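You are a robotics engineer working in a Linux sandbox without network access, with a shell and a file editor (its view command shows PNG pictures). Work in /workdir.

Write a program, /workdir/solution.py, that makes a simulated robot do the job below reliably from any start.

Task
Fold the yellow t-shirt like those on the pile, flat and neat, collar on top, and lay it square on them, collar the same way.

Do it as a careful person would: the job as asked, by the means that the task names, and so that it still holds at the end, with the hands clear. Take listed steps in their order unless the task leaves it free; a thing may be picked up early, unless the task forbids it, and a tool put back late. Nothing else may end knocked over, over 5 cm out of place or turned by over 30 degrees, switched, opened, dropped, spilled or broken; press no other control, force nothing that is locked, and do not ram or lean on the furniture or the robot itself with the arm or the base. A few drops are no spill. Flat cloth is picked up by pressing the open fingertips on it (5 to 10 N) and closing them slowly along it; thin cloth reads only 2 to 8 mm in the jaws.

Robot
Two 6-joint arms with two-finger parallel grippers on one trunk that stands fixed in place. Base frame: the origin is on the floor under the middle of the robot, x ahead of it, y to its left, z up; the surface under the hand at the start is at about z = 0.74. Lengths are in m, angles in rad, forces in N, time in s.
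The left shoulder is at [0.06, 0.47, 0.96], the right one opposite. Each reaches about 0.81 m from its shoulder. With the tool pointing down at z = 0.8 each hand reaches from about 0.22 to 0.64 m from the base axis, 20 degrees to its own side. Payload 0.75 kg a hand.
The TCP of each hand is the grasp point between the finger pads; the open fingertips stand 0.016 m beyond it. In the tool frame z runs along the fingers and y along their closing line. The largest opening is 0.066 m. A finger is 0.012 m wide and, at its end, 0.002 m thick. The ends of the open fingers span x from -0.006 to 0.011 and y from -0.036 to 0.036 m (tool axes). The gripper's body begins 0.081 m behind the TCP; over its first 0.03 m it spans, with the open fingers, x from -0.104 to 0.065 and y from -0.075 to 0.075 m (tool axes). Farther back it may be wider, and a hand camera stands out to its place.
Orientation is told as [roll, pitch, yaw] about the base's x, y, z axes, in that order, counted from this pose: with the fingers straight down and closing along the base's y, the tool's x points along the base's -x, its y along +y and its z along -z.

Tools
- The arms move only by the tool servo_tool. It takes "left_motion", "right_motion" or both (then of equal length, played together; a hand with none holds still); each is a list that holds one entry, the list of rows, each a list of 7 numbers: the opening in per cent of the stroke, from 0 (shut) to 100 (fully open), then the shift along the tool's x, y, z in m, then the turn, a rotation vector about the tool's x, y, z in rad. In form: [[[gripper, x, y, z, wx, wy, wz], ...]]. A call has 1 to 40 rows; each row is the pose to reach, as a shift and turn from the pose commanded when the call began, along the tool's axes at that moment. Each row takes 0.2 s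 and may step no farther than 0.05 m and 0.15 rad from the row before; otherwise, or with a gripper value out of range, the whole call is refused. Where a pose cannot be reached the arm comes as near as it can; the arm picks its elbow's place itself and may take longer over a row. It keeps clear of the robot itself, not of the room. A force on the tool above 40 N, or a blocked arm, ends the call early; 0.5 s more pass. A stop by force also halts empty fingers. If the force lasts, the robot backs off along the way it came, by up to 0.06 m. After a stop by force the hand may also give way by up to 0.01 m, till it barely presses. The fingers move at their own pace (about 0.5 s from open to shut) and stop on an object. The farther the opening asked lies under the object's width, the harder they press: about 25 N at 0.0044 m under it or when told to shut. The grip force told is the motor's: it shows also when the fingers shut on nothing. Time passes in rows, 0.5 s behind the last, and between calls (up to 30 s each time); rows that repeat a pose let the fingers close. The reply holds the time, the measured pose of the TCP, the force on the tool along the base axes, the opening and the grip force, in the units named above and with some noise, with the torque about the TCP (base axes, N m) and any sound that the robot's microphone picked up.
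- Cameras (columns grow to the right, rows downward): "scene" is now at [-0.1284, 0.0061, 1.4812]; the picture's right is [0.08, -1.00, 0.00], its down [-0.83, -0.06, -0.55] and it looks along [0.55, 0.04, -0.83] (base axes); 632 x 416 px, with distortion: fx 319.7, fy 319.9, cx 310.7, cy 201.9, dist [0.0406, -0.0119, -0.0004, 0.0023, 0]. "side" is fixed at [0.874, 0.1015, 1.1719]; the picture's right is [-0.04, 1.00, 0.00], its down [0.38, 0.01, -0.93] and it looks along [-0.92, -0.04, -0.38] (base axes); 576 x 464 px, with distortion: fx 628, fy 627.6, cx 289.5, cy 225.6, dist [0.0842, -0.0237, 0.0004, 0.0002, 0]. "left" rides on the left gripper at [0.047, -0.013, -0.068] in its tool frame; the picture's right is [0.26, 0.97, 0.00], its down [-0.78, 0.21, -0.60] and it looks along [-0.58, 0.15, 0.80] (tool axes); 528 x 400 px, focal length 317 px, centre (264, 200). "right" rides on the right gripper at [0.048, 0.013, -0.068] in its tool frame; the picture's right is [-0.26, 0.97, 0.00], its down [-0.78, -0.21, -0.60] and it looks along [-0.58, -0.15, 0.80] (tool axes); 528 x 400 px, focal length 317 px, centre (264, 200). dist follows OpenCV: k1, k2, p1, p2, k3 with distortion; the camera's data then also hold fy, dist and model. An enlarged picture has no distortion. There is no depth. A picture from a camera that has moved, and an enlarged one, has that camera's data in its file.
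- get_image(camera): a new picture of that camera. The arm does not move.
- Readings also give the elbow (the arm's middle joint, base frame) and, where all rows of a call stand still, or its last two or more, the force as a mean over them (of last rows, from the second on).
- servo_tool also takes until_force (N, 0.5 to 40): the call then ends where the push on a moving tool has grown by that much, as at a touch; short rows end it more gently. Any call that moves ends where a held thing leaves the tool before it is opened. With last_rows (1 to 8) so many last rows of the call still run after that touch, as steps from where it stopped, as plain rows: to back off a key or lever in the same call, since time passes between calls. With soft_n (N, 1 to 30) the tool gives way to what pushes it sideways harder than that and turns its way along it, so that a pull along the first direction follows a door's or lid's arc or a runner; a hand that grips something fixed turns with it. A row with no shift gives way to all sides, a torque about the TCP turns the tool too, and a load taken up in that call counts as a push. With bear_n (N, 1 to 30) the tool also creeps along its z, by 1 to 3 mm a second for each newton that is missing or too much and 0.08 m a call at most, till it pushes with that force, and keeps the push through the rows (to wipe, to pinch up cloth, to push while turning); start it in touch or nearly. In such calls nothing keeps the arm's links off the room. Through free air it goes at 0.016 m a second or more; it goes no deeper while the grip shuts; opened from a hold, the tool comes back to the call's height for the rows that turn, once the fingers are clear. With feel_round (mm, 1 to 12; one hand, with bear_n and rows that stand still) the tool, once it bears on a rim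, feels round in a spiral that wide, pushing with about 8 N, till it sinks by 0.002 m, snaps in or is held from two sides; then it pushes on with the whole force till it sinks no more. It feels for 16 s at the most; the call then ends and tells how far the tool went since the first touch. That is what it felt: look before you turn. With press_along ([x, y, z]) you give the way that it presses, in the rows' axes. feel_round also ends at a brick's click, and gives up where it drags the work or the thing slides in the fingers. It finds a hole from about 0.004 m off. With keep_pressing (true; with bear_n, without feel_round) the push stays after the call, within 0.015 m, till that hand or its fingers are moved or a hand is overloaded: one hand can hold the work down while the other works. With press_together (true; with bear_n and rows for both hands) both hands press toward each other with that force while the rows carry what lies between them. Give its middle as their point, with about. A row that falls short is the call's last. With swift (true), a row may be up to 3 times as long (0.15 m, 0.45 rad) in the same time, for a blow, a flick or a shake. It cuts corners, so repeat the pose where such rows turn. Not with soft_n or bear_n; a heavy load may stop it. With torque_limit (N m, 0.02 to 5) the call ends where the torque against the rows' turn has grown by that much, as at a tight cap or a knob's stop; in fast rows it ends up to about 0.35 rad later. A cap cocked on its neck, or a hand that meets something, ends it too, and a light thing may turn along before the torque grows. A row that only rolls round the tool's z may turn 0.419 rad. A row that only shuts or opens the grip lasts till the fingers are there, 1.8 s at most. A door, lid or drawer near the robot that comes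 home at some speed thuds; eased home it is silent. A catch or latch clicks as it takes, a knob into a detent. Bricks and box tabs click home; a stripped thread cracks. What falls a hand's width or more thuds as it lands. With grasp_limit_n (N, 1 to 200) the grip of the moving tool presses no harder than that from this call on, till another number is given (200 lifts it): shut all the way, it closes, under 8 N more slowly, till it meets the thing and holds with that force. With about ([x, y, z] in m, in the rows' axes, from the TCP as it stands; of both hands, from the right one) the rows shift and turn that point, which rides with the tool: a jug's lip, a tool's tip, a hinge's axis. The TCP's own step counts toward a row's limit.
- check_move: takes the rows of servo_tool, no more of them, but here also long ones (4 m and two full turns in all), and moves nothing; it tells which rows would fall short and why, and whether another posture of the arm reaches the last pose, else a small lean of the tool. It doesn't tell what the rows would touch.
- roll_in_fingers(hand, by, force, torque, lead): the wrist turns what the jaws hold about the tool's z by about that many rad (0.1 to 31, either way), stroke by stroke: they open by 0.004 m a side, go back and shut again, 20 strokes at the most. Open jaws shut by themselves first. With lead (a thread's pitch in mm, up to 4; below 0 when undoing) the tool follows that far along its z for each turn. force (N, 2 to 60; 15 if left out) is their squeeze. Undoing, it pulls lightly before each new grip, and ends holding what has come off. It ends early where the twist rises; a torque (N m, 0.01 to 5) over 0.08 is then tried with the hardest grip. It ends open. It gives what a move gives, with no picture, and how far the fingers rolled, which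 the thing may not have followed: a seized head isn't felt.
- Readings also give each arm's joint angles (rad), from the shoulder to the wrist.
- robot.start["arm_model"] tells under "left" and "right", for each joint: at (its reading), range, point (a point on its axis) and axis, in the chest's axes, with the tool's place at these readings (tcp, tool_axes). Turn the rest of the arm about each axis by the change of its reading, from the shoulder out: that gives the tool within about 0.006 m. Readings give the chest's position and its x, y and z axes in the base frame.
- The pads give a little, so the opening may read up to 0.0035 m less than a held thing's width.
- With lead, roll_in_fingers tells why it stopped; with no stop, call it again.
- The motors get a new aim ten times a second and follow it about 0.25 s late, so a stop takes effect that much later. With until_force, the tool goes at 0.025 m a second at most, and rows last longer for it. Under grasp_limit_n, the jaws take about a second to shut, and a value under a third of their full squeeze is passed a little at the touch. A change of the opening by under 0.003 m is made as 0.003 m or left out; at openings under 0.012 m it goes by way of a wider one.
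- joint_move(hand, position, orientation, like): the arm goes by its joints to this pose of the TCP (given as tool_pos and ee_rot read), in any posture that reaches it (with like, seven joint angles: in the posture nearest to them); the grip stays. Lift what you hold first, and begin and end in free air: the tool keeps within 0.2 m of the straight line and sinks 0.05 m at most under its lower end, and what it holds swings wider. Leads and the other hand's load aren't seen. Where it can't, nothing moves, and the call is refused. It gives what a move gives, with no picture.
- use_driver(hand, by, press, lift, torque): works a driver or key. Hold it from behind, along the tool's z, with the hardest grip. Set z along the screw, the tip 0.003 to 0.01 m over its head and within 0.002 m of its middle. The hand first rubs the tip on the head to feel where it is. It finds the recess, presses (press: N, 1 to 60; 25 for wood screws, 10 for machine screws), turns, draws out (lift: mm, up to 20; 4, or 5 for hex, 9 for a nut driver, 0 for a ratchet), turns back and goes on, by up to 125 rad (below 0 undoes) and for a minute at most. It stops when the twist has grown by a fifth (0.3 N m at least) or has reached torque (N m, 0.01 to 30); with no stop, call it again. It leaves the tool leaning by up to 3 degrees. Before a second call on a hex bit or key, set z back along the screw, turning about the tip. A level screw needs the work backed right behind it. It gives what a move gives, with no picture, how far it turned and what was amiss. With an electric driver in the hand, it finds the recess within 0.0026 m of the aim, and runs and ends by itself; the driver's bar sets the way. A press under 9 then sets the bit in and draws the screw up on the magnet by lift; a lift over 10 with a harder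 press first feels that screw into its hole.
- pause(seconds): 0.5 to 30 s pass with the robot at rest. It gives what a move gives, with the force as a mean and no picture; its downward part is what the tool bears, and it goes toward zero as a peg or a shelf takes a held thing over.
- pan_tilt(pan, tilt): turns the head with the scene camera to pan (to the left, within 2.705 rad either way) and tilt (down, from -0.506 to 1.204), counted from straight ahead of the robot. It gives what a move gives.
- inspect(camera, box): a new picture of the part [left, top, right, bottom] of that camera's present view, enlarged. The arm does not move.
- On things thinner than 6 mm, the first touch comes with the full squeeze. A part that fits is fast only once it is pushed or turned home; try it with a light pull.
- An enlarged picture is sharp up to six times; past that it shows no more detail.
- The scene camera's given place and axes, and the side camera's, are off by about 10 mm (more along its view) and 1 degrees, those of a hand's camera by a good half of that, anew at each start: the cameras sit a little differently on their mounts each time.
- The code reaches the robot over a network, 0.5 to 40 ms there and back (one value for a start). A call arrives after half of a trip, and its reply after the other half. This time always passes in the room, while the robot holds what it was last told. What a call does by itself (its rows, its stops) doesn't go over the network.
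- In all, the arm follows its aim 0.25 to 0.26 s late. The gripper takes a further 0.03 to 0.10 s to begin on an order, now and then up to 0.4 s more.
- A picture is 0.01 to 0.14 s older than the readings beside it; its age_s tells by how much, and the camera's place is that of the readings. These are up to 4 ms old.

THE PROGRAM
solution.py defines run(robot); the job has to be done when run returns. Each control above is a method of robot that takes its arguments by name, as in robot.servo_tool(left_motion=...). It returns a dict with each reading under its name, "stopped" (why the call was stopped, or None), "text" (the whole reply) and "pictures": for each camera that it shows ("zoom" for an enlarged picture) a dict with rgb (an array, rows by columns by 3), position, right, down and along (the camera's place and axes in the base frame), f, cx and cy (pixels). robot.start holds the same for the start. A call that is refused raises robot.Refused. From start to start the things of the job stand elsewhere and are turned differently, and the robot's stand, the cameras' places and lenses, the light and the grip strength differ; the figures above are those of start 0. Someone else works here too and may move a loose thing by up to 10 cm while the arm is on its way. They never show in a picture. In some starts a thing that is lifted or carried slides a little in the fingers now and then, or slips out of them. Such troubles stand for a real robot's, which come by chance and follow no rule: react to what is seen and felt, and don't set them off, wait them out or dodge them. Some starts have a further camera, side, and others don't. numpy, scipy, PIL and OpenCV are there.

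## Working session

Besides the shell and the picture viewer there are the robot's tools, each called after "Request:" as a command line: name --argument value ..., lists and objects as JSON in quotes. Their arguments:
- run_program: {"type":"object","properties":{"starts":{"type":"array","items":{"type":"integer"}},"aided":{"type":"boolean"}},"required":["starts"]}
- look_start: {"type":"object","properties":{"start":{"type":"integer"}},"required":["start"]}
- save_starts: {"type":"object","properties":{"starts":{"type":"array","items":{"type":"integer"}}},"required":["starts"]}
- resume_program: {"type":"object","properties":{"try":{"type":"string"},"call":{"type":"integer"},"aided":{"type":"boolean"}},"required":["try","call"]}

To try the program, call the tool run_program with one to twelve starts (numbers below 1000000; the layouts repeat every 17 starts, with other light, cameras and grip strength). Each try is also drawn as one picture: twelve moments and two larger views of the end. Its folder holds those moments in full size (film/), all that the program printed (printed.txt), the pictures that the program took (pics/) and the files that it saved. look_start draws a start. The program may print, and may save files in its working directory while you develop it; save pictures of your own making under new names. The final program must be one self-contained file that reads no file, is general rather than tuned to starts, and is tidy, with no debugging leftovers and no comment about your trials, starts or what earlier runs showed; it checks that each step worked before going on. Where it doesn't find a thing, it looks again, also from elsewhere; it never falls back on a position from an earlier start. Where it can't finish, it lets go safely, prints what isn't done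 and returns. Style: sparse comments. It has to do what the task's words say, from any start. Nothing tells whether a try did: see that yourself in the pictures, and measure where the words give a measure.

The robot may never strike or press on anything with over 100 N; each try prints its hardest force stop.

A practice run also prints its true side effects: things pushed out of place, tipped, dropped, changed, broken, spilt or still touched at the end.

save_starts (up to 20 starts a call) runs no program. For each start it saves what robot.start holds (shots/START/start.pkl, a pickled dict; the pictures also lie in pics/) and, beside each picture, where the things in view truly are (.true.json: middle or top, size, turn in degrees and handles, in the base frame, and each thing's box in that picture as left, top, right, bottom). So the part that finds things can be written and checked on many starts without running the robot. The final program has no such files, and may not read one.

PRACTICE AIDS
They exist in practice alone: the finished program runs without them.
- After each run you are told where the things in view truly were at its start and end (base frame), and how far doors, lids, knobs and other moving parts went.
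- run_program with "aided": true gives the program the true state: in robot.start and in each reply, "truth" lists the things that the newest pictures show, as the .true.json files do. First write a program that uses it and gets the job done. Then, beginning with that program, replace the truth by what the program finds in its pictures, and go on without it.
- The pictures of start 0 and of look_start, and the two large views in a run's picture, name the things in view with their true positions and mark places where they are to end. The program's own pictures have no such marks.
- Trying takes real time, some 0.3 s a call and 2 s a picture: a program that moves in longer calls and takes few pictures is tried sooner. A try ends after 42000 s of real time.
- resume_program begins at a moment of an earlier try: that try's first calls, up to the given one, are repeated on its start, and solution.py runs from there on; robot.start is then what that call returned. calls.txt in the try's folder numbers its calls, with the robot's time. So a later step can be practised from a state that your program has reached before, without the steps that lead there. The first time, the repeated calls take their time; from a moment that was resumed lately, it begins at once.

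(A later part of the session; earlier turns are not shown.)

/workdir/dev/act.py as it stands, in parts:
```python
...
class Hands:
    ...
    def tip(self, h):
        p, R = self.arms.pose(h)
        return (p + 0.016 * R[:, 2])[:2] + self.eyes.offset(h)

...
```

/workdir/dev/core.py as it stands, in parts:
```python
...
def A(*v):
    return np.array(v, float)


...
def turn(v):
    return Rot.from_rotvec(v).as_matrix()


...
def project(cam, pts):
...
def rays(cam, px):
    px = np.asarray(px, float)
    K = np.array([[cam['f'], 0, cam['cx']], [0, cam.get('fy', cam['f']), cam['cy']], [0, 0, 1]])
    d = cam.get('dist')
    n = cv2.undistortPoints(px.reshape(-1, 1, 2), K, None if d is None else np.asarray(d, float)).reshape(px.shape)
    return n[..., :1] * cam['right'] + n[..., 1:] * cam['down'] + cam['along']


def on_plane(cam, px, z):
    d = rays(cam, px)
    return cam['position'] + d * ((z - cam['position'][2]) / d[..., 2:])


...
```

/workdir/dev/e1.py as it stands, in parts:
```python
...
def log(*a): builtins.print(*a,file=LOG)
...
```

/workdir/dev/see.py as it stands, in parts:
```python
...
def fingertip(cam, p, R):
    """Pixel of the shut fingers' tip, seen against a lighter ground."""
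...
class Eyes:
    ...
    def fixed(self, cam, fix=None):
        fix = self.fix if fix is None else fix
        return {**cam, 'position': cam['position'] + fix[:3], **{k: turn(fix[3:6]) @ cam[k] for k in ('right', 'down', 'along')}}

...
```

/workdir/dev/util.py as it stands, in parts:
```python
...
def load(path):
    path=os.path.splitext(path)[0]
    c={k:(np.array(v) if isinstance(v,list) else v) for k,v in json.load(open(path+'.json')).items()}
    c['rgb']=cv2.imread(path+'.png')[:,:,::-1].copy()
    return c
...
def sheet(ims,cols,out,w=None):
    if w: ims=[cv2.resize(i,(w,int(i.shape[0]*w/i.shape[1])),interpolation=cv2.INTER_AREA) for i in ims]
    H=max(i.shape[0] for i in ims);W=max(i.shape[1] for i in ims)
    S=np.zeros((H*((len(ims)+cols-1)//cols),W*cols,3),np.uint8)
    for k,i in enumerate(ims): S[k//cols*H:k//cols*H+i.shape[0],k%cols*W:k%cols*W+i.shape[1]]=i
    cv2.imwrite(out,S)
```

Request:
run_program --starts '[85,86,87,88,90,91,92,93,96,97,98,99]' --aided true

```text
start 85: the program ran to its end; ended at 362 s after 524 calls; force stops 15, the hardest at 50 N; side effects: kid pile was pushed out of place; picture: runs/025_start85/film.png
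truly, at the start (base frame, m): yellow t-shirt middle [0.356, 0.144, 0.768], its own corners (two of the hem, then the upper outer ends) [[0.292, 0.159, 0.742], [0.325, 0.073, 0.742], [0.356, 0.047, 0.741], [0.308, 0.224, 0.741]], the middle of its top edge [0.456, 0.128, 0.742], 20% lying open; folded white t-shirt middle [0.507, -0.398, 0.771], turned -103.0 degrees; folded green t-shirt middle [0.505, -0.396, 0.75], turned -106.0 degrees
truly, at the end (base frame, m): yellow t-shirt middle [0.633, 0.451, 0.763], its own corners (two of the hem, then the upper outer ends) [[0.565, 0.388, 0.742], [0.635, 0.374, 0.742], [0.748, 0.422, 0.741], [0.543, 0.432, 0.741]], the middle of its top edge [0.643, 0.562, 0.743], 24% lying open

start 86: the program ran to its end; ended at 195 s after 315 calls; force stops 0; side effects: none; picture: runs/025_start86/film.png
truly, at the start (base frame, m): yellow t-shirt middle [0.31, 0.058, 0.768], its own corners (two of the hem, then the upper outer ends) [[0.25, 0.085, 0.742], [0.266, -0.005, 0.742], [0.292, -0.037, 0.741], [0.278, 0.146, 0.741]], the middle of its top edge [0.406, 0.024, 0.742], 20% lying open
truly, at the end (base frame, m): yellow t-shirt middle [0.642, 0.448, 0.766], its own corners (two of the hem, then the upper outer ends) [[0.587, 0.384, 0.742], [0.614, 0.411, 0.761], [0.728, 0.366, 0.741], [0.521, 0.469, 0.741]], the middle of its top edge [0.65, 0.513, 0.746], 21% lying open; folded white t-shirt middle [0.414, -0.453, 0.771], turned -66.0 degrees; folded green t-shirt middle [0.411, -0.459, 0.75], turned -66.0 degrees

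start 87: the program ran to its end; ended at 390 s after 541 calls; force stops 13, the hardest at 42 N; side effects: kid pile was pushed out of place; picture: runs/025_start87/film.png
truly, at the start (base frame, m): yellow t-shirt middle [0.432, 0.026, 0.768], its own corners (two of the hem, then the upper outer ends) [[0.381, 0.067, 0.742], [0.372, -0.024, 0.742], [0.389, -0.061, 0.741], [0.424, 0.119, 0.741]], the middle of its top edge [0.515, -0.033, 0.742], 21% lying open; folded white t-shirt middle [0.43, -0.359, 0.771], turned -68.0 degrees; folded green t-shirt middle [0.428, -0.356, 0.75], turned -70.0 degrees
truly, at the end (base frame, m): yellow t-shirt middle [0.618, 0.457, 0.764], its own corners (two of the hem, then the upper outer ends) [[0.566, 0.396, 0.742], [0.586, 0.386, 0.744], [0.686, 0.376, 0.742], [0.505, 0.466, 0.741]], the middle of its top edge [0.684, 0.509, 0.742], 22% lying open

start 88: the program ran to its end; ended at 147 s after 258 calls; force stops 3, the hardest at 40 N; side effects: none; picture: runs/025_start88/film.png
truly, at the start (base frame, m): yellow t-shirt middle [0.407, 0.063, 0.768], its own corners (two of the hem, then the upper outer ends) [[0.342, 0.072, 0.742], [0.383, -0.01, 0.742], [0.417, -0.033, 0.741], [0.351, 0.139, 0.741]], the middle of its top edge [0.508, 0.058, 0.742], 20% lying open; folded white t-shirt middle [0.476, -0.321, 0.771], turned -75.0 degrees; folded green t-shirt middle [0.474, -0.312, 0.75], turned -78.0 degrees
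truly, at the end (base frame, m): yellow t-shirt middle [0.623, 0.464, 0.761], its own corners (two of the hem, then the upper outer ends) [[0.597, 0.373, 0.742], [0.681, 0.38, 0.741], [0.725, 0.487, 0.741], [0.555, 0.406, 0.741]], the middle of its top edge [0.569, 0.516, 0.743], 26% lying open; folded white t-shirt middle [0.463, -0.333, 0.771], turned -75.0 degrees; folded green t-shirt middle [0.472, -0.326, 0.75], turned -75.0 degrees

start 90: the program ran to its end; ended at 753 s after 1038 calls; force stops 41, the hardest at 57 N; side effects: kid pile was pushed out of place; picture: runs/025_start90/film.png
truly, at the start (base frame, m): yellow t-shirt middle [0.369, -0.013, 0.768], its own corners (two of the hem, then the upper outer ends) [[0.304, -0.004, 0.742], [0.344, -0.087, 0.742], [0.378, -0.11, 0.741], [0.314, 0.062, 0.741]], the middle of its top edge [0.47, -0.02, 0.742], 21% lying open
truly, at the end (base frame, m): yellow t-shirt middle [0.626, 0.467, 0.765], its own corners (two of the hem, then the upper outer ends) [[0.584, 0.382, 0.742], [0.641, 0.383, 0.742], [0.722, 0.522, 0.741], [0.519, 0.454, 0.741]], the middle of its top edge [0.572, 0.473, 0.742], 20% lying open; folded white t-shirt middle [0.373, -0.272, 0.771], turned -105.0 degrees; folded green t-shirt middle [0.374, -0.282, 0.75], turned -105.0 degrees

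start 91: the program ran to its end; ended at 318 s after 466 calls; force stops 15, the hardest at 50 N; side effects: kid pile was pushed out of place; picture: runs/025_start91/film.png
truly, at the start (base frame, m): yellow t-shirt middle [0.37, 0.004, 0.768], its own corners (two of the hem, then the upper outer ends) [[0.32, 0.046, 0.742], [0.31, -0.045, 0.742], [0.326, -0.082, 0.741], [0.364, 0.097, 0.741]], the middle of its top edge [0.452, -0.056, 0.742], 21% lying open; folded white t-shirt middle [0.399, -0.386, 0.771], turned -114.0 degrees; folded green t-shirt middle [0.397, -0.377, 0.75], turned -116.0 degrees
truly, at the end (base frame, m): yellow t-shirt middle [0.618, 0.446, 0.768], its own corners (two of the hem, then the upper outer ends) [[0.559, 0.41, 0.745], [0.567, 0.392, 0.76], [0.708, 0.457, 0.741], [0.505, 0.441, 0.741]], the middle of its top edge [0.607, 0.484, 0.741], 18% lying open

start 92: the program ran to its end; ended at 225 s after 368 calls; force stops 0; side effects: none; picture: runs/025_start92/film.png
truly, at the start (base frame, m): yellow t-shirt middle [0.435, 0.064, 0.768], its own corners (two of the hem, then the upper outer ends) [[0.379, 0.098, 0.742], [0.384, 0.006, 0.742], [0.407, -0.028, 0.741], [0.413, 0.155, 0.741]], the middle of its top edge [0.527, 0.02, 0.742], 21% lying open
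truly, at the end (base frame, m): yellow t-shirt middle [0.625, 0.463, 0.763], its own corners (two of the hem, then the upper outer ends) [[0.565, 0.382, 0.742], [0.594, 0.407, 0.755], [0.655, 0.418, 0.741], [0.544, 0.5, 0.741]], the middle of its top edge [0.664, 0.563, 0.743], 22% lying open; folded white t-shirt middle [0.374, -0.475, 0.771], turned -112.0 degrees; folded green t-shirt middle [0.381, -0.477, 0.75], turned -113.0 degrees

start 93: the program ran to its end; ended at 458 s after 664 calls; force stops 32, the hardest at 61 N; side effects: none; picture: runs/025_start93/film.png
truly, at the start (base frame, m): yellow t-shirt middle [0.367, -0.008, 0.768], its own corners (two of the hem, then the upper outer ends) [[0.302, -0.014, 0.742], [0.361, -0.085, 0.742], [0.399, -0.099, 0.741], [0.296, 0.053, 0.741]], the middle of its top edge [0.468, 0.01, 0.742], 21% lying open; folded white t-shirt middle [0.512, -0.364, 0.771], turned -73.0 degrees; folded green t-shirt middle [0.51, -0.357, 0.75], turned -75.0 degrees
truly, at the end (base frame, m): yellow t-shirt middle [0.616, 0.445, 0.767], its own corners (two of the hem, then the upper outer ends) [[0.591, 0.363, 0.741], [0.667, 0.372, 0.742], [0.717, 0.463, 0.741], [0.52, 0.474, 0.741]], the middle of its top edge [0.605, 0.447, 0.741], 20% lying open; folded white t-shirt middle [0.457, -0.384, 0.771], turned -68.0 degrees; folded green t-shirt middle [0.467, -0.382, 0.75], turned -68.0 degrees

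start 96: the program ran to its end; ended at 782 s after 1097 calls; force stops 39, the hardest at 54 N; side effects: none; picture: runs/025_start96/film.png
truly, at the start (base frame, m): yellow t-shirt middle [0.479, 0.067, 0.768], its own corners (two of the hem, then the upper outer ends) [[0.414, 0.077, 0.742], [0.453, -0.006, 0.742], [0.486, -0.03, 0.741], [0.425, 0.143, 0.741]], the middle of its top edge [0.58, 0.058, 0.742], 20% lying open; folded white t-shirt middle [0.467, -0.392, 0.771], turned -119.0 degrees; folded green t-shirt middle [0.465, -0.384, 0.75], turned -121.0 degrees
truly, at the end (base frame, m): yellow t-shirt middle [0.62, 0.459, 0.76], its own corners (two of the hem, then the upper outer ends) [[0.596, 0.365, 0.742], [0.637, 0.372, 0.745], [0.709, 0.429, 0.741], [0.544, 0.408, 0.741]], the middle of its top edge [0.656, 0.589, 0.742], 25% lying open; folded white t-shirt middle [0.429, -0.401, 0.771], turned -118.0 degrees; folded green t-shirt middle [0.424, -0.401, 0.75], turned -118.0 degrees

start 97: the program ran to its end; ended at 246 s after 386 calls; force stops 5, the hardest at 40 N; side effects: none; picture: runs/025_start97/film.png
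truly, at the start (base frame, m): yellow t-shirt middle [0.42, 0.076, 0.768], its own corners (two of the hem, then the upper outer ends) [[0.355, 0.088, 0.742], [0.392, 0.004, 0.742], [0.425, -0.021, 0.741], [0.368, 0.154, 0.741]], the middle of its top edge [0.521, 0.065, 0.742], 20% lying open; folded white t-shirt middle [0.461, -0.359, 0.771], turned -88.0 degrees; folded green t-shirt middle [0.459, -0.355, 0.75], turned -90.0 degrees
truly, at the end (base frame, m): yellow t-shirt middle [0.629, 0.465, 0.761], its own corners (two of the hem, then the upper outer ends) [[0.596, 0.374, 0.742], [0.669, 0.387, 0.742], [0.741, 0.454, 0.741], [0.535, 0.457, 0.741]], the middle of its top edge [0.638, 0.57, 0.741], 25% lying open; folded white t-shirt middle [0.447, -0.372, 0.771], turned -90.0 degrees; folded green t-shirt middle [0.459, -0.374, 0.75], turned -90.0 degrees

start 98: the program ran to its end; ended at 248 s after 386 calls; force stops 0; side effects: none; picture: runs/025_start98/film.png
truly, at the start (base frame, m): yellow t-shirt middle [0.43, 0.149, 0.768], its own corners (two of the hem, then the upper outer ends) [[0.367, 0.166, 0.742], [0.397, 0.079, 0.742], [0.427, 0.052, 0.741], [0.385, 0.231, 0.741]], the middle of its top edge [0.53, 0.13, 0.742], 20% lying open; folded white t-shirt middle [0.503, -0.381, 0.771], turned -113.0 degrees; folded green t-shirt middle [0.501, -0.372, 0.75], turned -115.0 degrees
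truly, at the end (base frame, m): yellow t-shirt middle [0.639, 0.465, 0.765], its own corners (two of the hem, then the upper outer ends) [[0.587, 0.402, 0.742], [0.64, 0.391, 0.744], [0.754, 0.429, 0.741], [0.533, 0.486, 0.741]], the middle of its top edge [0.64, 0.527, 0.744], 21% lying open; folded white t-shirt middle [0.484, -0.379, 0.771], turned -114.0 degrees; folded green t-shirt middle [0.495, -0.382, 0.75], turned -112.0 degrees

start 99: the program ran to its end; ended at 464 s after 670 calls; force stops 30, the hardest at 40 N; side effects: none; picture: runs/025_start99/film.png
truly, at the start (base frame, m): yellow t-shirt middle [0.363, 0.149, 0.768], its own corners (two of the hem, then the upper outer ends) [[0.304, 0.177, 0.742], [0.317, 0.086, 0.742], [0.342, 0.054, 0.741], [0.334, 0.237, 0.741]], the middle of its top edge [0.458, 0.111, 0.742], 20% lying open; folded white t-shirt middle [0.406, -0.255, 0.771], turned -57.0 degrees; folded green t-shirt middle [0.402, -0.256, 0.75], turned -59.0 degrees
truly, at the end (base frame, m): yellow t-shirt middle [0.635, 0.459, 0.764], its own corners (two of the hem, then the upper outer ends) [[0.563, 0.405, 0.742], [0.616, 0.371, 0.742], [0.745, 0.447, 0.741], [0.518, 0.486, 0.741]], the middle of its top edge [0.593, 0.49, 0.741], 21% lying open; folded white t-shirt middle [0.407, -0.255, 0.771], turned -56.0 degrees; folded green t-shirt middle [0.405, -0.26, 0.75], turned -56.0 degrees
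```

```bash
cd /workdir/runs; cat > ../dev/pl.py <<'E'
import sys,re,glob
run=sys.argv[1]
for k in sys.argv[2:]:
    print('==',k,end='')
    n=0
    for l in open(f'/workdir/runs/{run}_start{k}/log.txt'):
        w=re.sub(r'[\[\],]',' ',l).split()
        if not w: continue
        if w[0]=='LEAN': print('\n',l.strip(),end=''); n=0
        if w[0]=='push': n+=1
        if n>int(__import__('os').environ.get('N',5)) and w[0]!='TRUTH': continue
        if w[0]=='push': print('\n  ',w[1][0],w[3][:-2],'lean',w[-1],end=' ')
        if w[0]=='level': print('L%.0f'%(1000*(float(w[1])-0.74)),end=': ')
        if w[0] in('seg','JAM'): print('%s%+.0f/%.0f'%({'seg':'','JAM':'S' if 'stopped' in l else 'J'}[w[0]],float(w[5]),float(w[13])),end=' ')
        if w[0] in ('FAILED','STOP'): print('\n  ',l[:60].strip(),end='')
        if w[0]=='TRUTH': print('\n  ',' '.join(w).replace("'",'').replace('(','').replace(')',''),end='')
    print()
E
N=4 python3 ../dev/pl.py 025 86 92 98 85 88 97 99
```

```text
== 86
   TRUTH start white 0.41 -0.449 0.771 -60.0 green 0.406 -0.451 0.75 -62.0
 LEAN 0.33 LEVEL 0.003
   r 90 lean 0.33 L6: -3/-2 +1/-4 +1/-4 +1/-4 +0/-3 +2/-4 -1/-4 +0/-4 +0/-5 -0/-4 +1/-2 +4/0 +4/6 +0/3 -0/3 +1/1 +0/1 
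   r 90 lean 0.33 L5: +2/2 -0/2 +1/2 -0/2 
   l -90 lean 0.33 L4: +1/2 +0/2 -1/2 -0/2 
   TRUTH dock
   l -90 lean 0.33 L4: -1/1 -0/3 -1/2 +0/2 +0/2 -2/2 +0/2 -1/2 
   TRUTH home white 0.4 -0.46 0.771 -66.0 green 0.4 -0.467 0.75 -66.0
 LEAN 0.16 LEVEL 0.003
   r 90 lean 0.16 L6: -3/-2 +1/-3 +0/-4 +2/-4 +2/-4 +0/-4 +1/-5 +2/-4 +2/-1 +3/2 -0/3 -0/2 +0/2 +1/2 -0/1 +1/2 +1/2 
   TRUTH dock
   l -90 lean 0.33 L5: +0/1 -1/2 -1/2 +1/2 -1/2 -1/2 -0/2 -0/2 
   r -90 lean 0.16 L6: -2/-4 +2/-4 +1/-3 +2/-4 +1/-4 -0/-3 -0/-4 +0/-3 -0/-4 +0/-4 -1/-4 
   TRUTH home white 0.414 -0.453 0.771 -66.0 green 0.411 -0.459 0.75 -66.0
== 92
   TRUTH start white 0.394 -0.471 0.771 -113.0 green 0.392 -0.462 0.75 -115.0
 LEAN 0.33 LEVEL 0.003
   r 90 lean 0.33 L6: -2/-1 -2/-3 -0/-4 +3/-2 +4/2 +1/3 +0/1 +0/2 +0/2 +1/3 -0/1 +0/2 +0/2 
   r 90 lean 0.33 L6: -1/-0 -2/-2 -2/-4 -0/-4 -0/-3 +5/-0 +5/3 
   TRUTH dock
   l -90 lean 0.45 L6: +4/4 -1/3 -1/3 -0/2 +0/3 +0/3 -1/2 -0/3 -1/2 
   r -90 lean 0.33 L5: -3/-3 -2/-4 -0/-4 +0/-4 +1/-4 -0/-5 +1/-4 -0/-4 +1/-4 -0/-5 +0/-4 
   TRUTH home white 0.373 -0.461 0.771 -117.0 green 0.37 -0.46 0.75 -118.0
 LEAN 0.16 LEVEL 0.003
   r 90 lean 0.16 L4: -2/-1 +1/-1 +2/2 +1/6 +1/6 +1/6 +0/6 +1/6 +0/7 +1/7 +1/7 
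   r 90 lean 0.16 L5: +1/1 +2/3 +1/4 +1/8 +2/9 +2/12 +0/3 +0/5 +0/6 
   l -90 lean 0.16 L4: +2/1 +0/2 
   r 180 lean -0.16 L5: -2/-2 -2/-0 -2/-2 
   TRUTH dock
   TRUTH home white 0.374 -0.475 0.771 -112.0 green 0.381 -0.477 0.75 -113.0
== 98
   TRUTH start white 0.503 -0.381 0.771 -113.0 green 0.501 -0.372 0.75 -115.0
 LEAN 0.33 LEVEL 0.003
   r 180 lean 0.0 L4: -3/-2 -3/-3 +1/-4 +2/-4 +1/-4 +1/-3 +1/-3 
   r 90 lean 0.33 L3: +2/3 +0/3 -0/3 +0/3 +0/2 -0/2 +1/2 -1/1 +1/2 -0/1 +0/1 -1/2 
   l -90 lean 0.33 L4: +1/2 -0/2 -1/2 +0/3 
   r 90 lean 0.33 L4: +3/2 +0/2 -0/2 +0/2 
   TRUTH dock
   TRUTH home white 0.501 -0.375 0.771 -107.0 green 0.51 -0.381 0.75 -107.0
 LEAN 0.16 LEVEL 0.003
   r 180 lean 0.0 L4: -3/-1 -3/-4 +2/-3 +1/-2 +1/-3 +1/-4 +1/-3 
   r 90 lean 0.16 L4: +3/3 +1/2 +1/3 +0/8 -0/2 +0/7 -0/2 -0/5 +0/3 +0/3 +0/2 +0/3 
   TRUTH dock
   l -90 lean 0.58 L7: +1/3 -1/3 -0/3 -0/3 -0/3 -1/3 -0/3 -1/3 -1/2 -0/3 
   r -90 lean 0.16 L5: -2/-2 -1/-4 +1/-4 +1/-3 +1/-2 +1/-0 +1/-1 +1/-1 +1/-2 +1/4 +1/2 
   TRUTH home white 0.484 -0.379 0.771 -114.0 green 0.495 -0.382 0.75 -112.0
== 85
   TRUTH start white 0.507 -0.398 0.771 -103.0 green 0.505 -0.396 0.75 -106.0
 LEAN 0.33 LEVEL 0.0
   r 180 lean -0.16 L3: +1/2 +1/1 +1/1 +1/1 +1/1 +1/3 +1/3 
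   r 90 lean 0.33 L2: +2/2 +2/4 +2/3 S+2/2 -1/0 -1/0 +1/3 +0/7 J+1/18 
   r 90 lean 0.33 L4: +2/9 +2/28 S+2/12 S-2/13 
   r 90 lean 0.33 L4: +2/8 +2/28 S+3/12 S-0/1 
 LEAN 0.16 LEVEL 0.0
   r 90 lean 0.16 L4: +2/3 +0/1 +0/2 -0/7 J-0/15 -2/7 
   TRUTH dock
   l -90 lean 0.33 L4: +1/2 +1/9 S+1/1 S-1/4 
   l -90 lean 0.16 L3: +0/3 +0/4 +0/11 +0/11 S+1/1 +1/2 +3/4 +3/9 
   r -90 lean 0.16 L0: J+1/4 J-1/9 
   TRUTH home
== 88
   TRUTH start white 0.476 -0.321 0.771 -75.0 green 0.474 -0.312 0.75 -78.0
 LEAN 0.33 LEVEL 0.0
   r 180 lean 0.0 L1: +0/-2 +0/-1 +0/-0 +0/-2 +0/-2 
   r 90 lean 0.33 L3: -0/-2 -0/-5 +0/-4 -0/-2 +2/2 +3/3 +1/3 +1/4 +0/3 +0/1 +0/3 -1/3 +1/2 
   TRUTH dock
   l -90 lean 0.45 L7: +2/2 -1/15 S-1/0 S-2/-1 
   STOP t=105.8 real=691
   FAILED a move was stopped
 LEAN 0.16 LEVEL 0.0
   r 90 lean 0.16 L-2: +1/17 S+1/-0 +0/2 +1/2 
   TRUTH dock
   l -90 lean 0.16 L3: +1/2 +2/6 +2/9 +2/6 +2/9 +2/8 +2/8 
   r -90 lean 0.16 L3: +0/1 -0/-0 -0/0 -0/-3 -0/-1 -0/-4 +1/-3 +1/-3 
   TRUTH home white 0.463 -0.333 0.771 -75.0 green 0.472 -0.326 0.75 -75.0
== 97
   TRUTH start white 0.461 -0.359 0.771 -88.0 green 0.459 -0.355 0.75 -90.0
 LEAN 0.33 LEVEL 0.0
   r 180 lean 0.0 L1: +0/1 +0/-1 +0/-1 +0/-2 +0/-2 
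   r 90 lean 0.33 L5: +1/-3 +1/2 +2/0 +2/3 +2/8 +1/8 +1/9 +1/11 +1/10 +1/10 +1/16 +2/15 +1/11 S+2/1 S-2/1 
   TRUTH dock
   l -90 lean 0.45 L4: +0/2 -1/3 -1/3 +0/2 -1/2 -1/2 +0/3 -1/2 -0/3 
   r -90 lean 0.33 L1: -0/-0 -1/-1 -0/-3 -1/-4 -0/-4 +1/-3 -1/-5 
   TRUTH home white 0.445 -0.352 0.771 -86.0 green 0.461 -0.349 0.75 -87.0
 LEAN 0.16 LEVEL 0.0
   r 180 lean 0.16 L2: +1/2 +1/0 +1/-1 +1/-1 
   r 90 lean 0.16 L3: +2/-3 +2/0 +2/7 +2/8 +2/18 J+0/18 -2/3 -1/1 +0/3 +1/4 +1/8 +1/13 +1/15 +1/12 +1/13 
   l 180 lean -0.16 L2: -0/1 -0/-1 -1/0 
   TRUTH dock
   l -90 lean 0.33 L2: +0/9 S+0/2 S-1/6 
   TRUTH home white 0.447 -0.372 0.771 -90.0 green 0.459 -0.374 0.75 -90.0
== 99
   TRUTH start white 0.406 -0.255 0.771 -57.0 green 0.402 -0.256 0.75 -59.0
 LEAN 0.33 LEVEL -0.003
   r 90 lean 0.33 L1: +3/2 J+3/6 +1/1 +1/5 +1/2 +0/4 +1/7 +0/3 +0/7 -0/6 -0/3 +1/2 
   TRUTH dock
   l -90 lean 0.33 L2: S+3/2 S+2/-1 
   l -90 lean 0.33 L2: S+4/3 S+1/2 
   l -90 lean 0.33 L2: +3/11 +4/16 S+3/-0 S+1/0 
   TRUTH home white 0.396 -0.227 0.771 -62.0 green 0.393 -0.234 0.75 -62.0
 LEAN 0.16 LEVEL -0.003
   r 90 lean 0.16 L-1: +3/-0 +3/5 +3/6 +3/14 +3/5 +3/10 J+3/15 +1/1 +2/2 +2/3 +3/3 
   TRUTH dock
   l -90 lean 0.16 L-0: +3/3 +2/19 S+2/3 S+0/-1 
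   l -90 lean 0.58 L3: +3/7 S+4/-1 S+2/-2 
   l -90 lean 0.58 L3: +3/5 S+4/-1 S+2/-1 
   TRUTH home white 0.407 -0.255 0.771 -56.0 green 0.405 -0.26 0.75 -56.0
```

```bash
cd /workdir/dev; grep -A14 dict_keys ../runs/025_start86/log.txt | cut -c1-600 | head -20; cat > cal1.py <<'E'
from util import *
import pickle
log=lambda *a:None
exec(open('see.py').read())
out={}
for k in (85,86,87,88,90,91,92,93,96,97,98,99):
    D=pickle.load(open(f'/workdir/runs/025_start{k}/cal.pkl','rb')); rows=[]; ims=[]
    E=Eyes.__new__(Eyes); E.fix=D['fix']
    for d in D['data']:
        cam=d['cam']; px=fingertip(cam,d['p'],d['R']); tip=d['p']+d['R']@A(0.003,0,0.016)
        err=(on_plane(E.fixed(cam),px,tip[2])-tip)[:2] if px is not None else A(np.nan,np.nan)
        rows.append(dict(tag=d['tag'],h=d['h'],p=d['p'],R=d['R'],q=d['q'],px=px,cam={a:b for a,b in cam.items() if a!='rgb'},err=err,cmd=d['cmd']))
        im=cam['rgb'][:,:,::-1].copy()
        if px is not None: cv2.circle(im,tuple(px.astype(int)),5,(0,0,255),2)
        cv2.circle(im,tuple(project(E.fixed(cam),tip).astype(int)),5,(0,255,0),2)
        ims.append(cv2.resize(im,(230,200),interpolation=cv2.INTER_AREA))
    out[k]=dict(rows=rows,model=D['model'],fix=D['fix'],chest=D['chest'])
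    if k==88: sheet(ims,8,'s.png')
pickle.dump(out,open('cal_all.pkl','wb'))
for i in range(len(rows)):
    r=out[85]['rows'][i]
    print('%-9s%s'%(r['tag'],r['h'][0]),' '.join('%4.0f%4.0f|'%tuple(1000*out[k]['rows'][i]['err']) for k in out))
E
python3 cal1.py
```

```text
dict_keys(['stopped', 'text', 'right hand would fall short', 'truth', 'pictures'])
right hand would fall short: row 2 (row 2: the arm would meet the robot's body; short by 0.004 m and 0.0 rad; another posture of the arm reaches the last pose)
     truth [[0.25, 0.085, 0.742], [0.266, -0.005, 0.742], [0.292, -0.037, 0.741], [0.278, 0.146, 0.741]] neck [0.406, 0.024, 0.742] open 0.2 top 0.813 [([0.41, -0.449], -60.0), ([0.406, -0.451], -62.0)]
v02_run area 0.0322
down t=61.1 real=319  
     l [0.2961, 0.0539, 0.7681] err [ 7 -6 20] rerr 0.03 F [-5.8, 9.7, 22.7] w 0.036 0.1
shut t=63.2 real=446  
     l [0.2874, 0.0647, 0.8055] err [ -2   5 -13] rerr 0.03 F [-0.5, -0.1, -4.8] w 0.0062 33.3
LEAN 0.33 LEVEL 0.003
   pile size [0.221 0.184] 1572
   pile size [0.222 0.186] 1502
pile at [ 0.411 -0.451] 30 goal [0.34 0.  ] 0 {'left': 0.0, 'right': 0.0}
   push right side 90.0 aside 0.027 slip -0.2 to (0.349-0.004j) 4.0 cost 0.019 0.004 0.33
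down t=77.6 real=668  
     r [0.4512, -0.573, 0.758] err [3 4 8] rerr 0.03 F [-4.5, 0.5, 21.6] w 0.066 0.0
down     l   -2   2|   -0   0|    0  -1|    2   2|   -1   1|    0  -2|    0   2|   -0  -1|    5   3|    1   1|   -0   0|   -1   1|
down     r   39 118|   -2   1|    2   1|  -22 141|  -49  33|   15  20|  -53  57|    9  99|    2   4|    1   1|   44 135|   -2  -0|
down     l   -0   2|    0   0|   -0  -1|   -0  -0|   -1   1|   -1  -2|   -0   1|    2   1|   -1  -3|    0  -0|   -0   0|    0   1|
down     r    0  -3|    1  -1|    1   1|    1   1|    0  -1|    0   2|   -0  -1|   -2  -0|    2   2|    0   0|    1  -1|   -1  -1|
down     l   -1   3|   -0   2|   -1  -0|   -2  -1|   -1   1|   -1  -3|    1   2|    0   2|   -2  -1|    0   1|    0   1|    4  -0|
down     r   -1  -5|    1  -2|   -1   3|    0   0|    2  -4|   -0   2|   -1  -0|   -1  -1|    2   1|   -1   2|    3  -3|   -1  -2|
down     l   -1   5|   -0   2|   -1   0|    0  -1|   -2   1|  -14   9|    1   3|    1   2|  -22 -94|  -21  10|   -1   1|    2   1|
down     r    2  -7|   -2  -2|  -48-121|  -52 -80|    1  -3|    1  -1|   -2  -0|   -2  -0|    2   2|  -54 -97|    1  -3|  -54  17|
yaw      l    2   0|    3  -3|    2  -4|    3  -5|    2  -3|    4  -7|    4  -1|    3  -3|    4  -4|    3  -3|    3  -3|    3  -3|
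yaw      r  -72 -35|    3   2|    2   8|  -62  10|    5   1|    3   5|    2   3|  -74 -48|    5   6|    4   6|  -67 -18|    1   2|
yaw      l    2   4|    4   1|    3  -0|    5  -1|    3   1|    7 -28|    4   3|    5   0|    7 -18|    4   1|    3   1|    5   1|
yaw      r  -72 -49|    2  -2|    5  21|  -62  18|    4  -3|    4   1|    3   0|  -74 -43|    6   2|  -71 -33|    3  -3|    2  -2|
yaw      l    1   1|    3  -2|    5  -8|    3  -4|    1  -2|   11 -61|    3  -0|    3  -2|    7 -50|    3  -2|    2  -1|   20 -52|
yaw      r  -75 -34|    2   1|    4  53|  -64  14|    3   0|   19  48|    1   2|  -76 -43|    5   5|   22  53|    3   0|    1   1|
down     l   -2   4|    0   1|   -1  -0|    0  -0|   -1   1|    0  -3|    1   2|    0   1|    2   1|    0   1|   -1   1|   -0   1|
down     r    1  -6|   -1  -1|    0   3|  -60  14|    1  -2|    0   0|   -1  -1|  -71 -44|    2   2|  -68 -13|    1  -2|   -2  -1|
nip      l   -1   5|    5   2|   -4  -1|   -1  -1|    4   1|  -51 -42|   23-111|   -1  -1|   58 -89|  -28 -42|   15 -24|  -31 -44|
nip      r   -6  -3|    8  -3|   -8   4|   11  -0|   11  -3|  -53  -9|   -2  -0|  -58  24|    5   3|   -4   4|    5  -2|   -0  -2|
roll0.12 l  -60 -30|   17   2|  -11-123|   -6  -1|   12   5|  -23  -6|    3-112|    5  -7|   41 -92|    5   4|   21 -44|  -36  -3|
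roll0.12 r   -5   9|   20  -8|  -24   5|   29 -11|   36  -4|  -10   1|   -3  -1|  -38  10|   14   5|  -11   8|   21   1|    4  -2|
roll0.40 l    9   2|   21   2|   -4  -5|   -3  -3|   17   5|  -21  -9|   16  -1|   10  -8|  -21  -6|   10   4|   18   6|   -7  -9|
roll0.40 r   -3  11|   27  -9|  -22   8|   36 -13|   42  -6|   -7   4|    2   1|   -7   1|   19   5|   -8  10|   26  -1|    9  -1|
roll0.65 l   13   3|   23   4|   -3  -5|   -1  -4|   19   7|  -20 -11|   15  -0|   12  -6|  -21  -8|   13   4|   20   7|   -5  -9|
roll0.65 r   -3  10|   29 -12|  -20  10|   39 -17|   44 -10|   -5   4|    4   1|   -5   1|   20   2|   -7  10|   27  -4|   11  -3|
roll0.87 l    9   5|   19   7|   -7  -4|   -6  -3|   15   8|  -23 -11|   12   2|    7  -4|  -26  -9|   10   5|   17   9|   -9  -8|
roll0.87 r   -8   8|   27 -14|  -23  10|   38 -20|   39 -14|   -8   5|    1  -0|   -6   0|   15  -1|  -11   8|   23  -6|   10  -4|
roll1.00 l    7   4|   16   7|   -9  -5|  -10  -4|   11   8|  -25 -11|    7   2|    2  -2|  -29 -11|    7   4|   14   9|  -13  -8|
roll1.00 r  -15   7|   24 -15|  -21  11|   37 -22|   34 -16|   -9   6|   -2  -0|   -7   1|   10  -2|  -14   8|   18  -7|    6  -4|
mid      l    8   1|   14   0|   -1  -5|    0  -4|   13   2|  -10  -8|   10  -1|    6  -5|  -11  -6|    9  -0|   13   1|   -3  -6|
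mid      r   -4   4|   19  -3|  -10   8|   27  -5|   26  -4|   -2   5|    3   2|   -1   3|   12   5|   -4   7|   16  -0|    7  -0|
corner   l    2   2|    5   2|   -3  -5|   -1  -7|    6   1|   -6 -13|    4  -0|   -0  -3|   -6  -9|    4  -0|    6   2|   -3  -7|
corner   r   -6   3|    8  -6|   -6  13|   13  -6|   11  -7|   -3   6|    0   3|   -3   4|    4   3|   -3  10|    5  -3|    2   0|
tow      l    0   2|    3   1|  -16  -9|   -0  -5|    3  -1|    1 -18|    3   0|    1  -2|   -3  -9|    2  -0|    4   1|    6 -12|
tow      r   -1  -1|    5  -4|   -8  14|    6  -1|    8  -5|   -3   6|   -1   3|   -2   4|    5   3|   -0   9|    3  -2|    0   1|
there    l  -51  -7|    2   0|   15 -99|   -8 -51|   -9  -5|  -14 -17|   52-109|   -5  -9|   -8 -13|    1 -38|    1  -0|  -50 -21|
there    r    3   8|    1  -2|  -12  17|    0   2|  -49 116|    9  24|    2  11|  -53 122|    5   4|    1  19|    3  -2|    0   1|
fwd      l   14 -32|   17 -30|   20 -45|   21 -44|    2 -34|   15 -59|  233 -16|   37 -34|    9 -61|    6 -37|  -10 -38|   27 -46|
fwd      r   38  38|  -10  32|    4  63|   -3  25|    9  22|   19  47|   20  39|    8  45|   15  38|   25  48|    6  32|   13  32|
out      l   -3   4|   -8   1|  144 188|    5   0|  -10  -0|  131 176|   -2   3|    3   3|  141 172|   -4  -1|  -10  -1|   11   4|
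out      r   15 -11|  -15   1|  125-183|  -25   7|  -16  -2|    8   1|   -1  -1|  130-182|   -1   1|   11  -1|   -8  -2|   -4  -1|
back     l    2   4|    5   1|    1   1|    2   2|    3   1|   -2   1|    6   3|    5   2|    0   4|    3   1|    3   0|    2   3|
back     r    6  -8|    4   0|   -1  -0|    5   5|   10  -1|    1  -1|    1  -2|   -1  -2|    8   2|    2  -1|    8  -2|    1  -2|
```

View /workdir/dev/s.png

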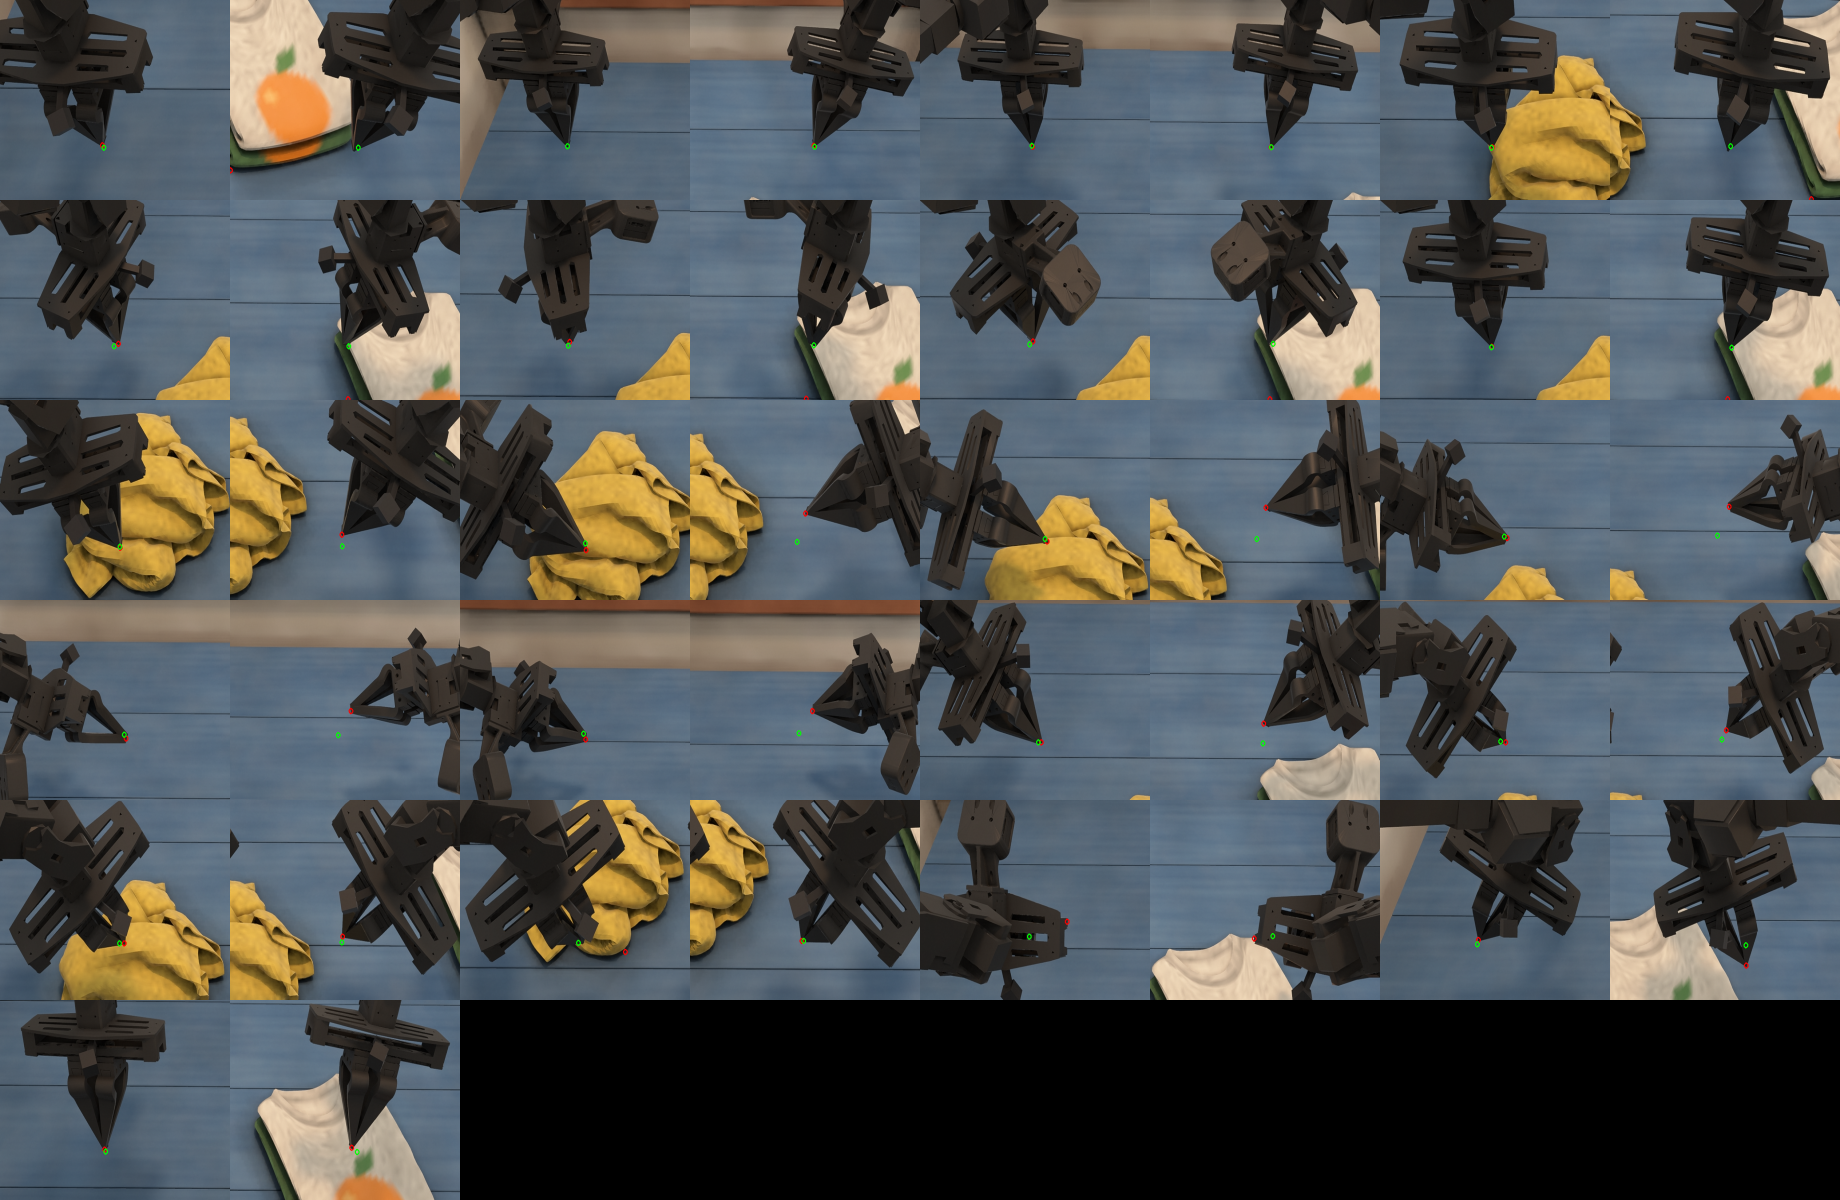

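```bash
cd /workdir/dev; cat > cal2.py <<'E'
from util import *
import pickle
log=lambda *a:None
exec(open('see.py').read())
np.set_printoptions(linewidth=200,suppress=True,precision=1)
ALL=pickle.load(open('cal_all.pkl','rb'))
def fk(m,q,chest):
    R=np.eye(3); t=np.zeros(3); axes=[]
    for a0,pt,ax,v in zip(m['at'],m['point'],m['axis'],q):
        pt=np.array(pt); axes.append((R@pt+t+chest,R@np.array(ax)))
        Q=turn(np.array(ax)*(v-a0)); t=t+R@(pt-Q@pt); R=R@Q
    return R@m['tcp']+t+chest, R@np.array(m['tool_axes']).T, axes
def good(r): return r['px'] is not None and r['tag'] not in('fwd','there','tow') and np.linalg.norm(r['err'])<0.05 and not (r['tag'] in('down','yaw') and np.linalg.norm(r['err'])>0.012) and not(r['tag'] in('nip','roll0.12') and (abs(r['err'][1])>0.015 or r['h']=='left' and abs(r['err'][0])>0.03))
def fit(k,err,prior,use=good):
    D=ALL[k]; E=Eyes.__new__(Eyes); rows=[r for r in D['rows'] if good(r)]; n=len(prior)
    for r in rows:
        r['tip']=r['p']+r['R']@A(0.003,0,0.016); r['axes']=fk(D['model'][r['h']],r['q'],np.array(D['chest']))[2]
        r['J']=err(r); r['ray']=rays(r['cam'],r['px'])
    def res(x,rows):
        out=[]
        for r in rows:
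            tip=r['tip']+r['J']@(x[6:6+n] if r['h']=='left' else x[6+n:]); d=turn(x[3:6])@r['ray']; c=r['cam']['position']+x[:3]
            out.append((c+d*(tip[2]-c[2])/d[2]-tip)[:2])
        return np.array(out)
    sub=[r for r in rows if use(r)]
    x=least_squares(lambda x:np.r_[res(x,sub).ravel()/0.0015,x[:3]/0.012,x[3:6]/0.02,x[6:]/np.r_[prior,prior]],np.zeros(6+2*n),loss='soft_l1',x_scale=0.01).x
    return x,res(x,rows),rows
def joints(r): return np.array([np.cross(a,r['tip']-p) for i,(p,a) in enumerate(r['axes']) if i!=2]).T
if __name__=='__main__':
    D=ALL[86]; print([np.round(1000*(fk(D['model'][r['h']],r['q'],np.array(D['chest']))[0]-r['p'])) for r in D['rows'][::6]])
    for k in ALL:
        x,e,rows=fit(k,lambda r:np.c_[joints(r),np.eye(3),r['R']],[0.03]*6+[0.01]*3+[0.004]*3)
        print(k,len(rows),'rms %.1f'%(1000*np.sqrt((e**2).mean())),'med %.1f'%(1000*np.median(np.linalg.norm(e,axis=1))),'cam',1000*x[:6])
        for o in (6,18): print('     ',np.degrees(x[o:o+6]),1000*x[o+6:o+12])
E
python3 cal2.py
```

```text
[array([-0., -0., -0.]), array([-0., -0., -0.]), array([0., 0., 0.]), array([-1.,  0.,  0.]), array([-0.,  0.,  0.]), array([-0.,  0., -0.]), array([-0.,  0., -0.])]
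85 31 rms 1.0 med 0.9 cam [ 7.5  0.1 -9.7  2.4  6.   3.5]
      [ 0.5  0.1 -0.3  1.1  0.9 -0. ] [-1.4  1.5  2.8  1.8 -0.6 -1.5]
      [ 0.4  0.6 -0.8 -2.4  3.5  0. ] [-3.2 -1.5  2.7  3.1  1.8 -1. ]
86 36 rms 1.2 med 1.3 cam [-3.6 -3.4  4.1 -2.7 13.1  0.6]
      [-1.1  0.2 -0.2  3.   0.6  0. ] [ 1.5  2.5 -0.7  2.1 -0.3 -1.7]
      [-1.2 -0.2  0.1  4.2 -0.5  0. ] [ 0.9 -0.2 -2.1  2.2  1.  -2. ]
87 30 rms 1.4 med 1.1 cam [ -5.6  -9.3   8.2  12.7   1.  -15.5]
      [ 0.5  0.6 -0.8 -1.3  0.7  0. ] [ 1.7  0.5 -0.3  1.8  0.4 -2.6]
      [ 1.7  0.2 -0.3 -4.7 -0.7  0. ] [ 1.9  5.1 -4.8  3.2  0.6 -1.9]
88 30 rms 1.1 med 1.2 cam [-4.2  3.8 -9.8 -8.2 -2.3  4.3]
      [ 0.2  0.6 -0.4 -1.1 -0.3 -0. ] [-1.1  0.6  3.8  1.9 -0.  -1.5]
      [-1.5 -0.1  0.1  5.7 -1.3  0. ] [ 4.1 -3.3  1.7  3.1  3.1 -2.2]
90 35 rms 1.4 med 1.4 cam [ -5.6   5.   -3.5   6.8 -21.3  -9. ]
      [-1.1 -0.   0.1  2.5 -0.5 -0. ] [-1.8  0.2 -1.5  2.1 -1.2 -1.5]
      [-1.6  0.6 -0.7  6.1  1.3 -0. ] [ 6.2 -3.6  4.1  2.1  0.7 -1.5]
91 28 rms 0.8 med 1.1 cam [-3.3  8.   7.2 -8.4  5.8  3.2]
      [ 1.5  0.2  0.  -4.8 -0.3 -0. ] [-0.4 -6.  -5.   3.  -1.6 -2.1]
      [ 0.9  0.8 -0.2 -1.9 -0.2  0. ] [ 2.6  0.5  0.2  2.7  0.  -1.5]
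92 33 rms 1.1 med 1.4 cam [  4.2  -4.4 -16.4  14.4 -12.7  -3. ]
      [-0.7  0.2 -0.3  1.4  1.4 -0. ] [ 1.   1.5  4.4  1.5 -0.9 -0.9]
      [ 0.4  0.3 -0.7  0.1 -0.3 -0. ] [-4.   1.3  2.8  1.7 -0.1 -0.9]
93 29 rms 3.8 med 1.2 cam [ 11.4   0.4   2.3 -19.8  12.7  13.7]
      [ 0.1  0.6 -0.9  0.5  2.3 -0. ] [-0.5 -1.9  2.3  1.6 -0.2 -1.9]
      [ 0.6 -0.3  0.1 -2.3  0.3  0.1] [-6.1  1.6 -4.1  4.4  3.2 -3.1]
96 30 rms 1.1 med 1.3 cam [-7.9  3.6  2.3 -7.4  3.9  1.8]
      [ 1.3  0.6 -0.5 -5.  -0.   0.1] [-1.2 -4.1 -4.2  2.4 -1.2 -1.2]
      [-0.3  0.8 -0.5  1.9  1.4  0.1] [ 7.   1.4  2.4  1.9  0.6 -2.2]
97 30 rms 1.0 med 1.1 cam [  2.5  -5.  -12.   11.2   8.3 -11.2]
      [-0.1  0.5 -0.3  1.1 -0.4 -0. ] [-1.2 -0.6  6.7  1.8 -0.4 -1.8]
      [ 0.5  0.2 -0.2 -2.8  0.7  0. ] [-0.5  4.2  0.3  3.2  1.5 -1.1]
98 32 rms 1.2 med 1.2 cam [-6.3  3.4 -2.6 -5.2  5.5  6.2]
      [-0.8  0.   0.   2.8 -0.5 -0. ] [ 2.5 -1.3  0.1  1.6 -0.8 -1.5]
      [-1.3  0.1 -0.5  3.4  1.7 -0. ] [ 1.4 -1.   1.6  1.7  0.6 -2.8]
99 32 rms 1.2 med 1.3 cam [ 12.    9.8 -10.5  -1.5   2.2  12.2]
      [ 0.4  0.1 -0.  -2.4  1.4  0. ] [-2.6 -6.7  3.4  2.  -0.8 -1.8]
      [-0.2  0.3 -0.3  1.1  0.1  0.1] [-3.6  0.3  2.3  2.2  0.3 -1.1]
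```

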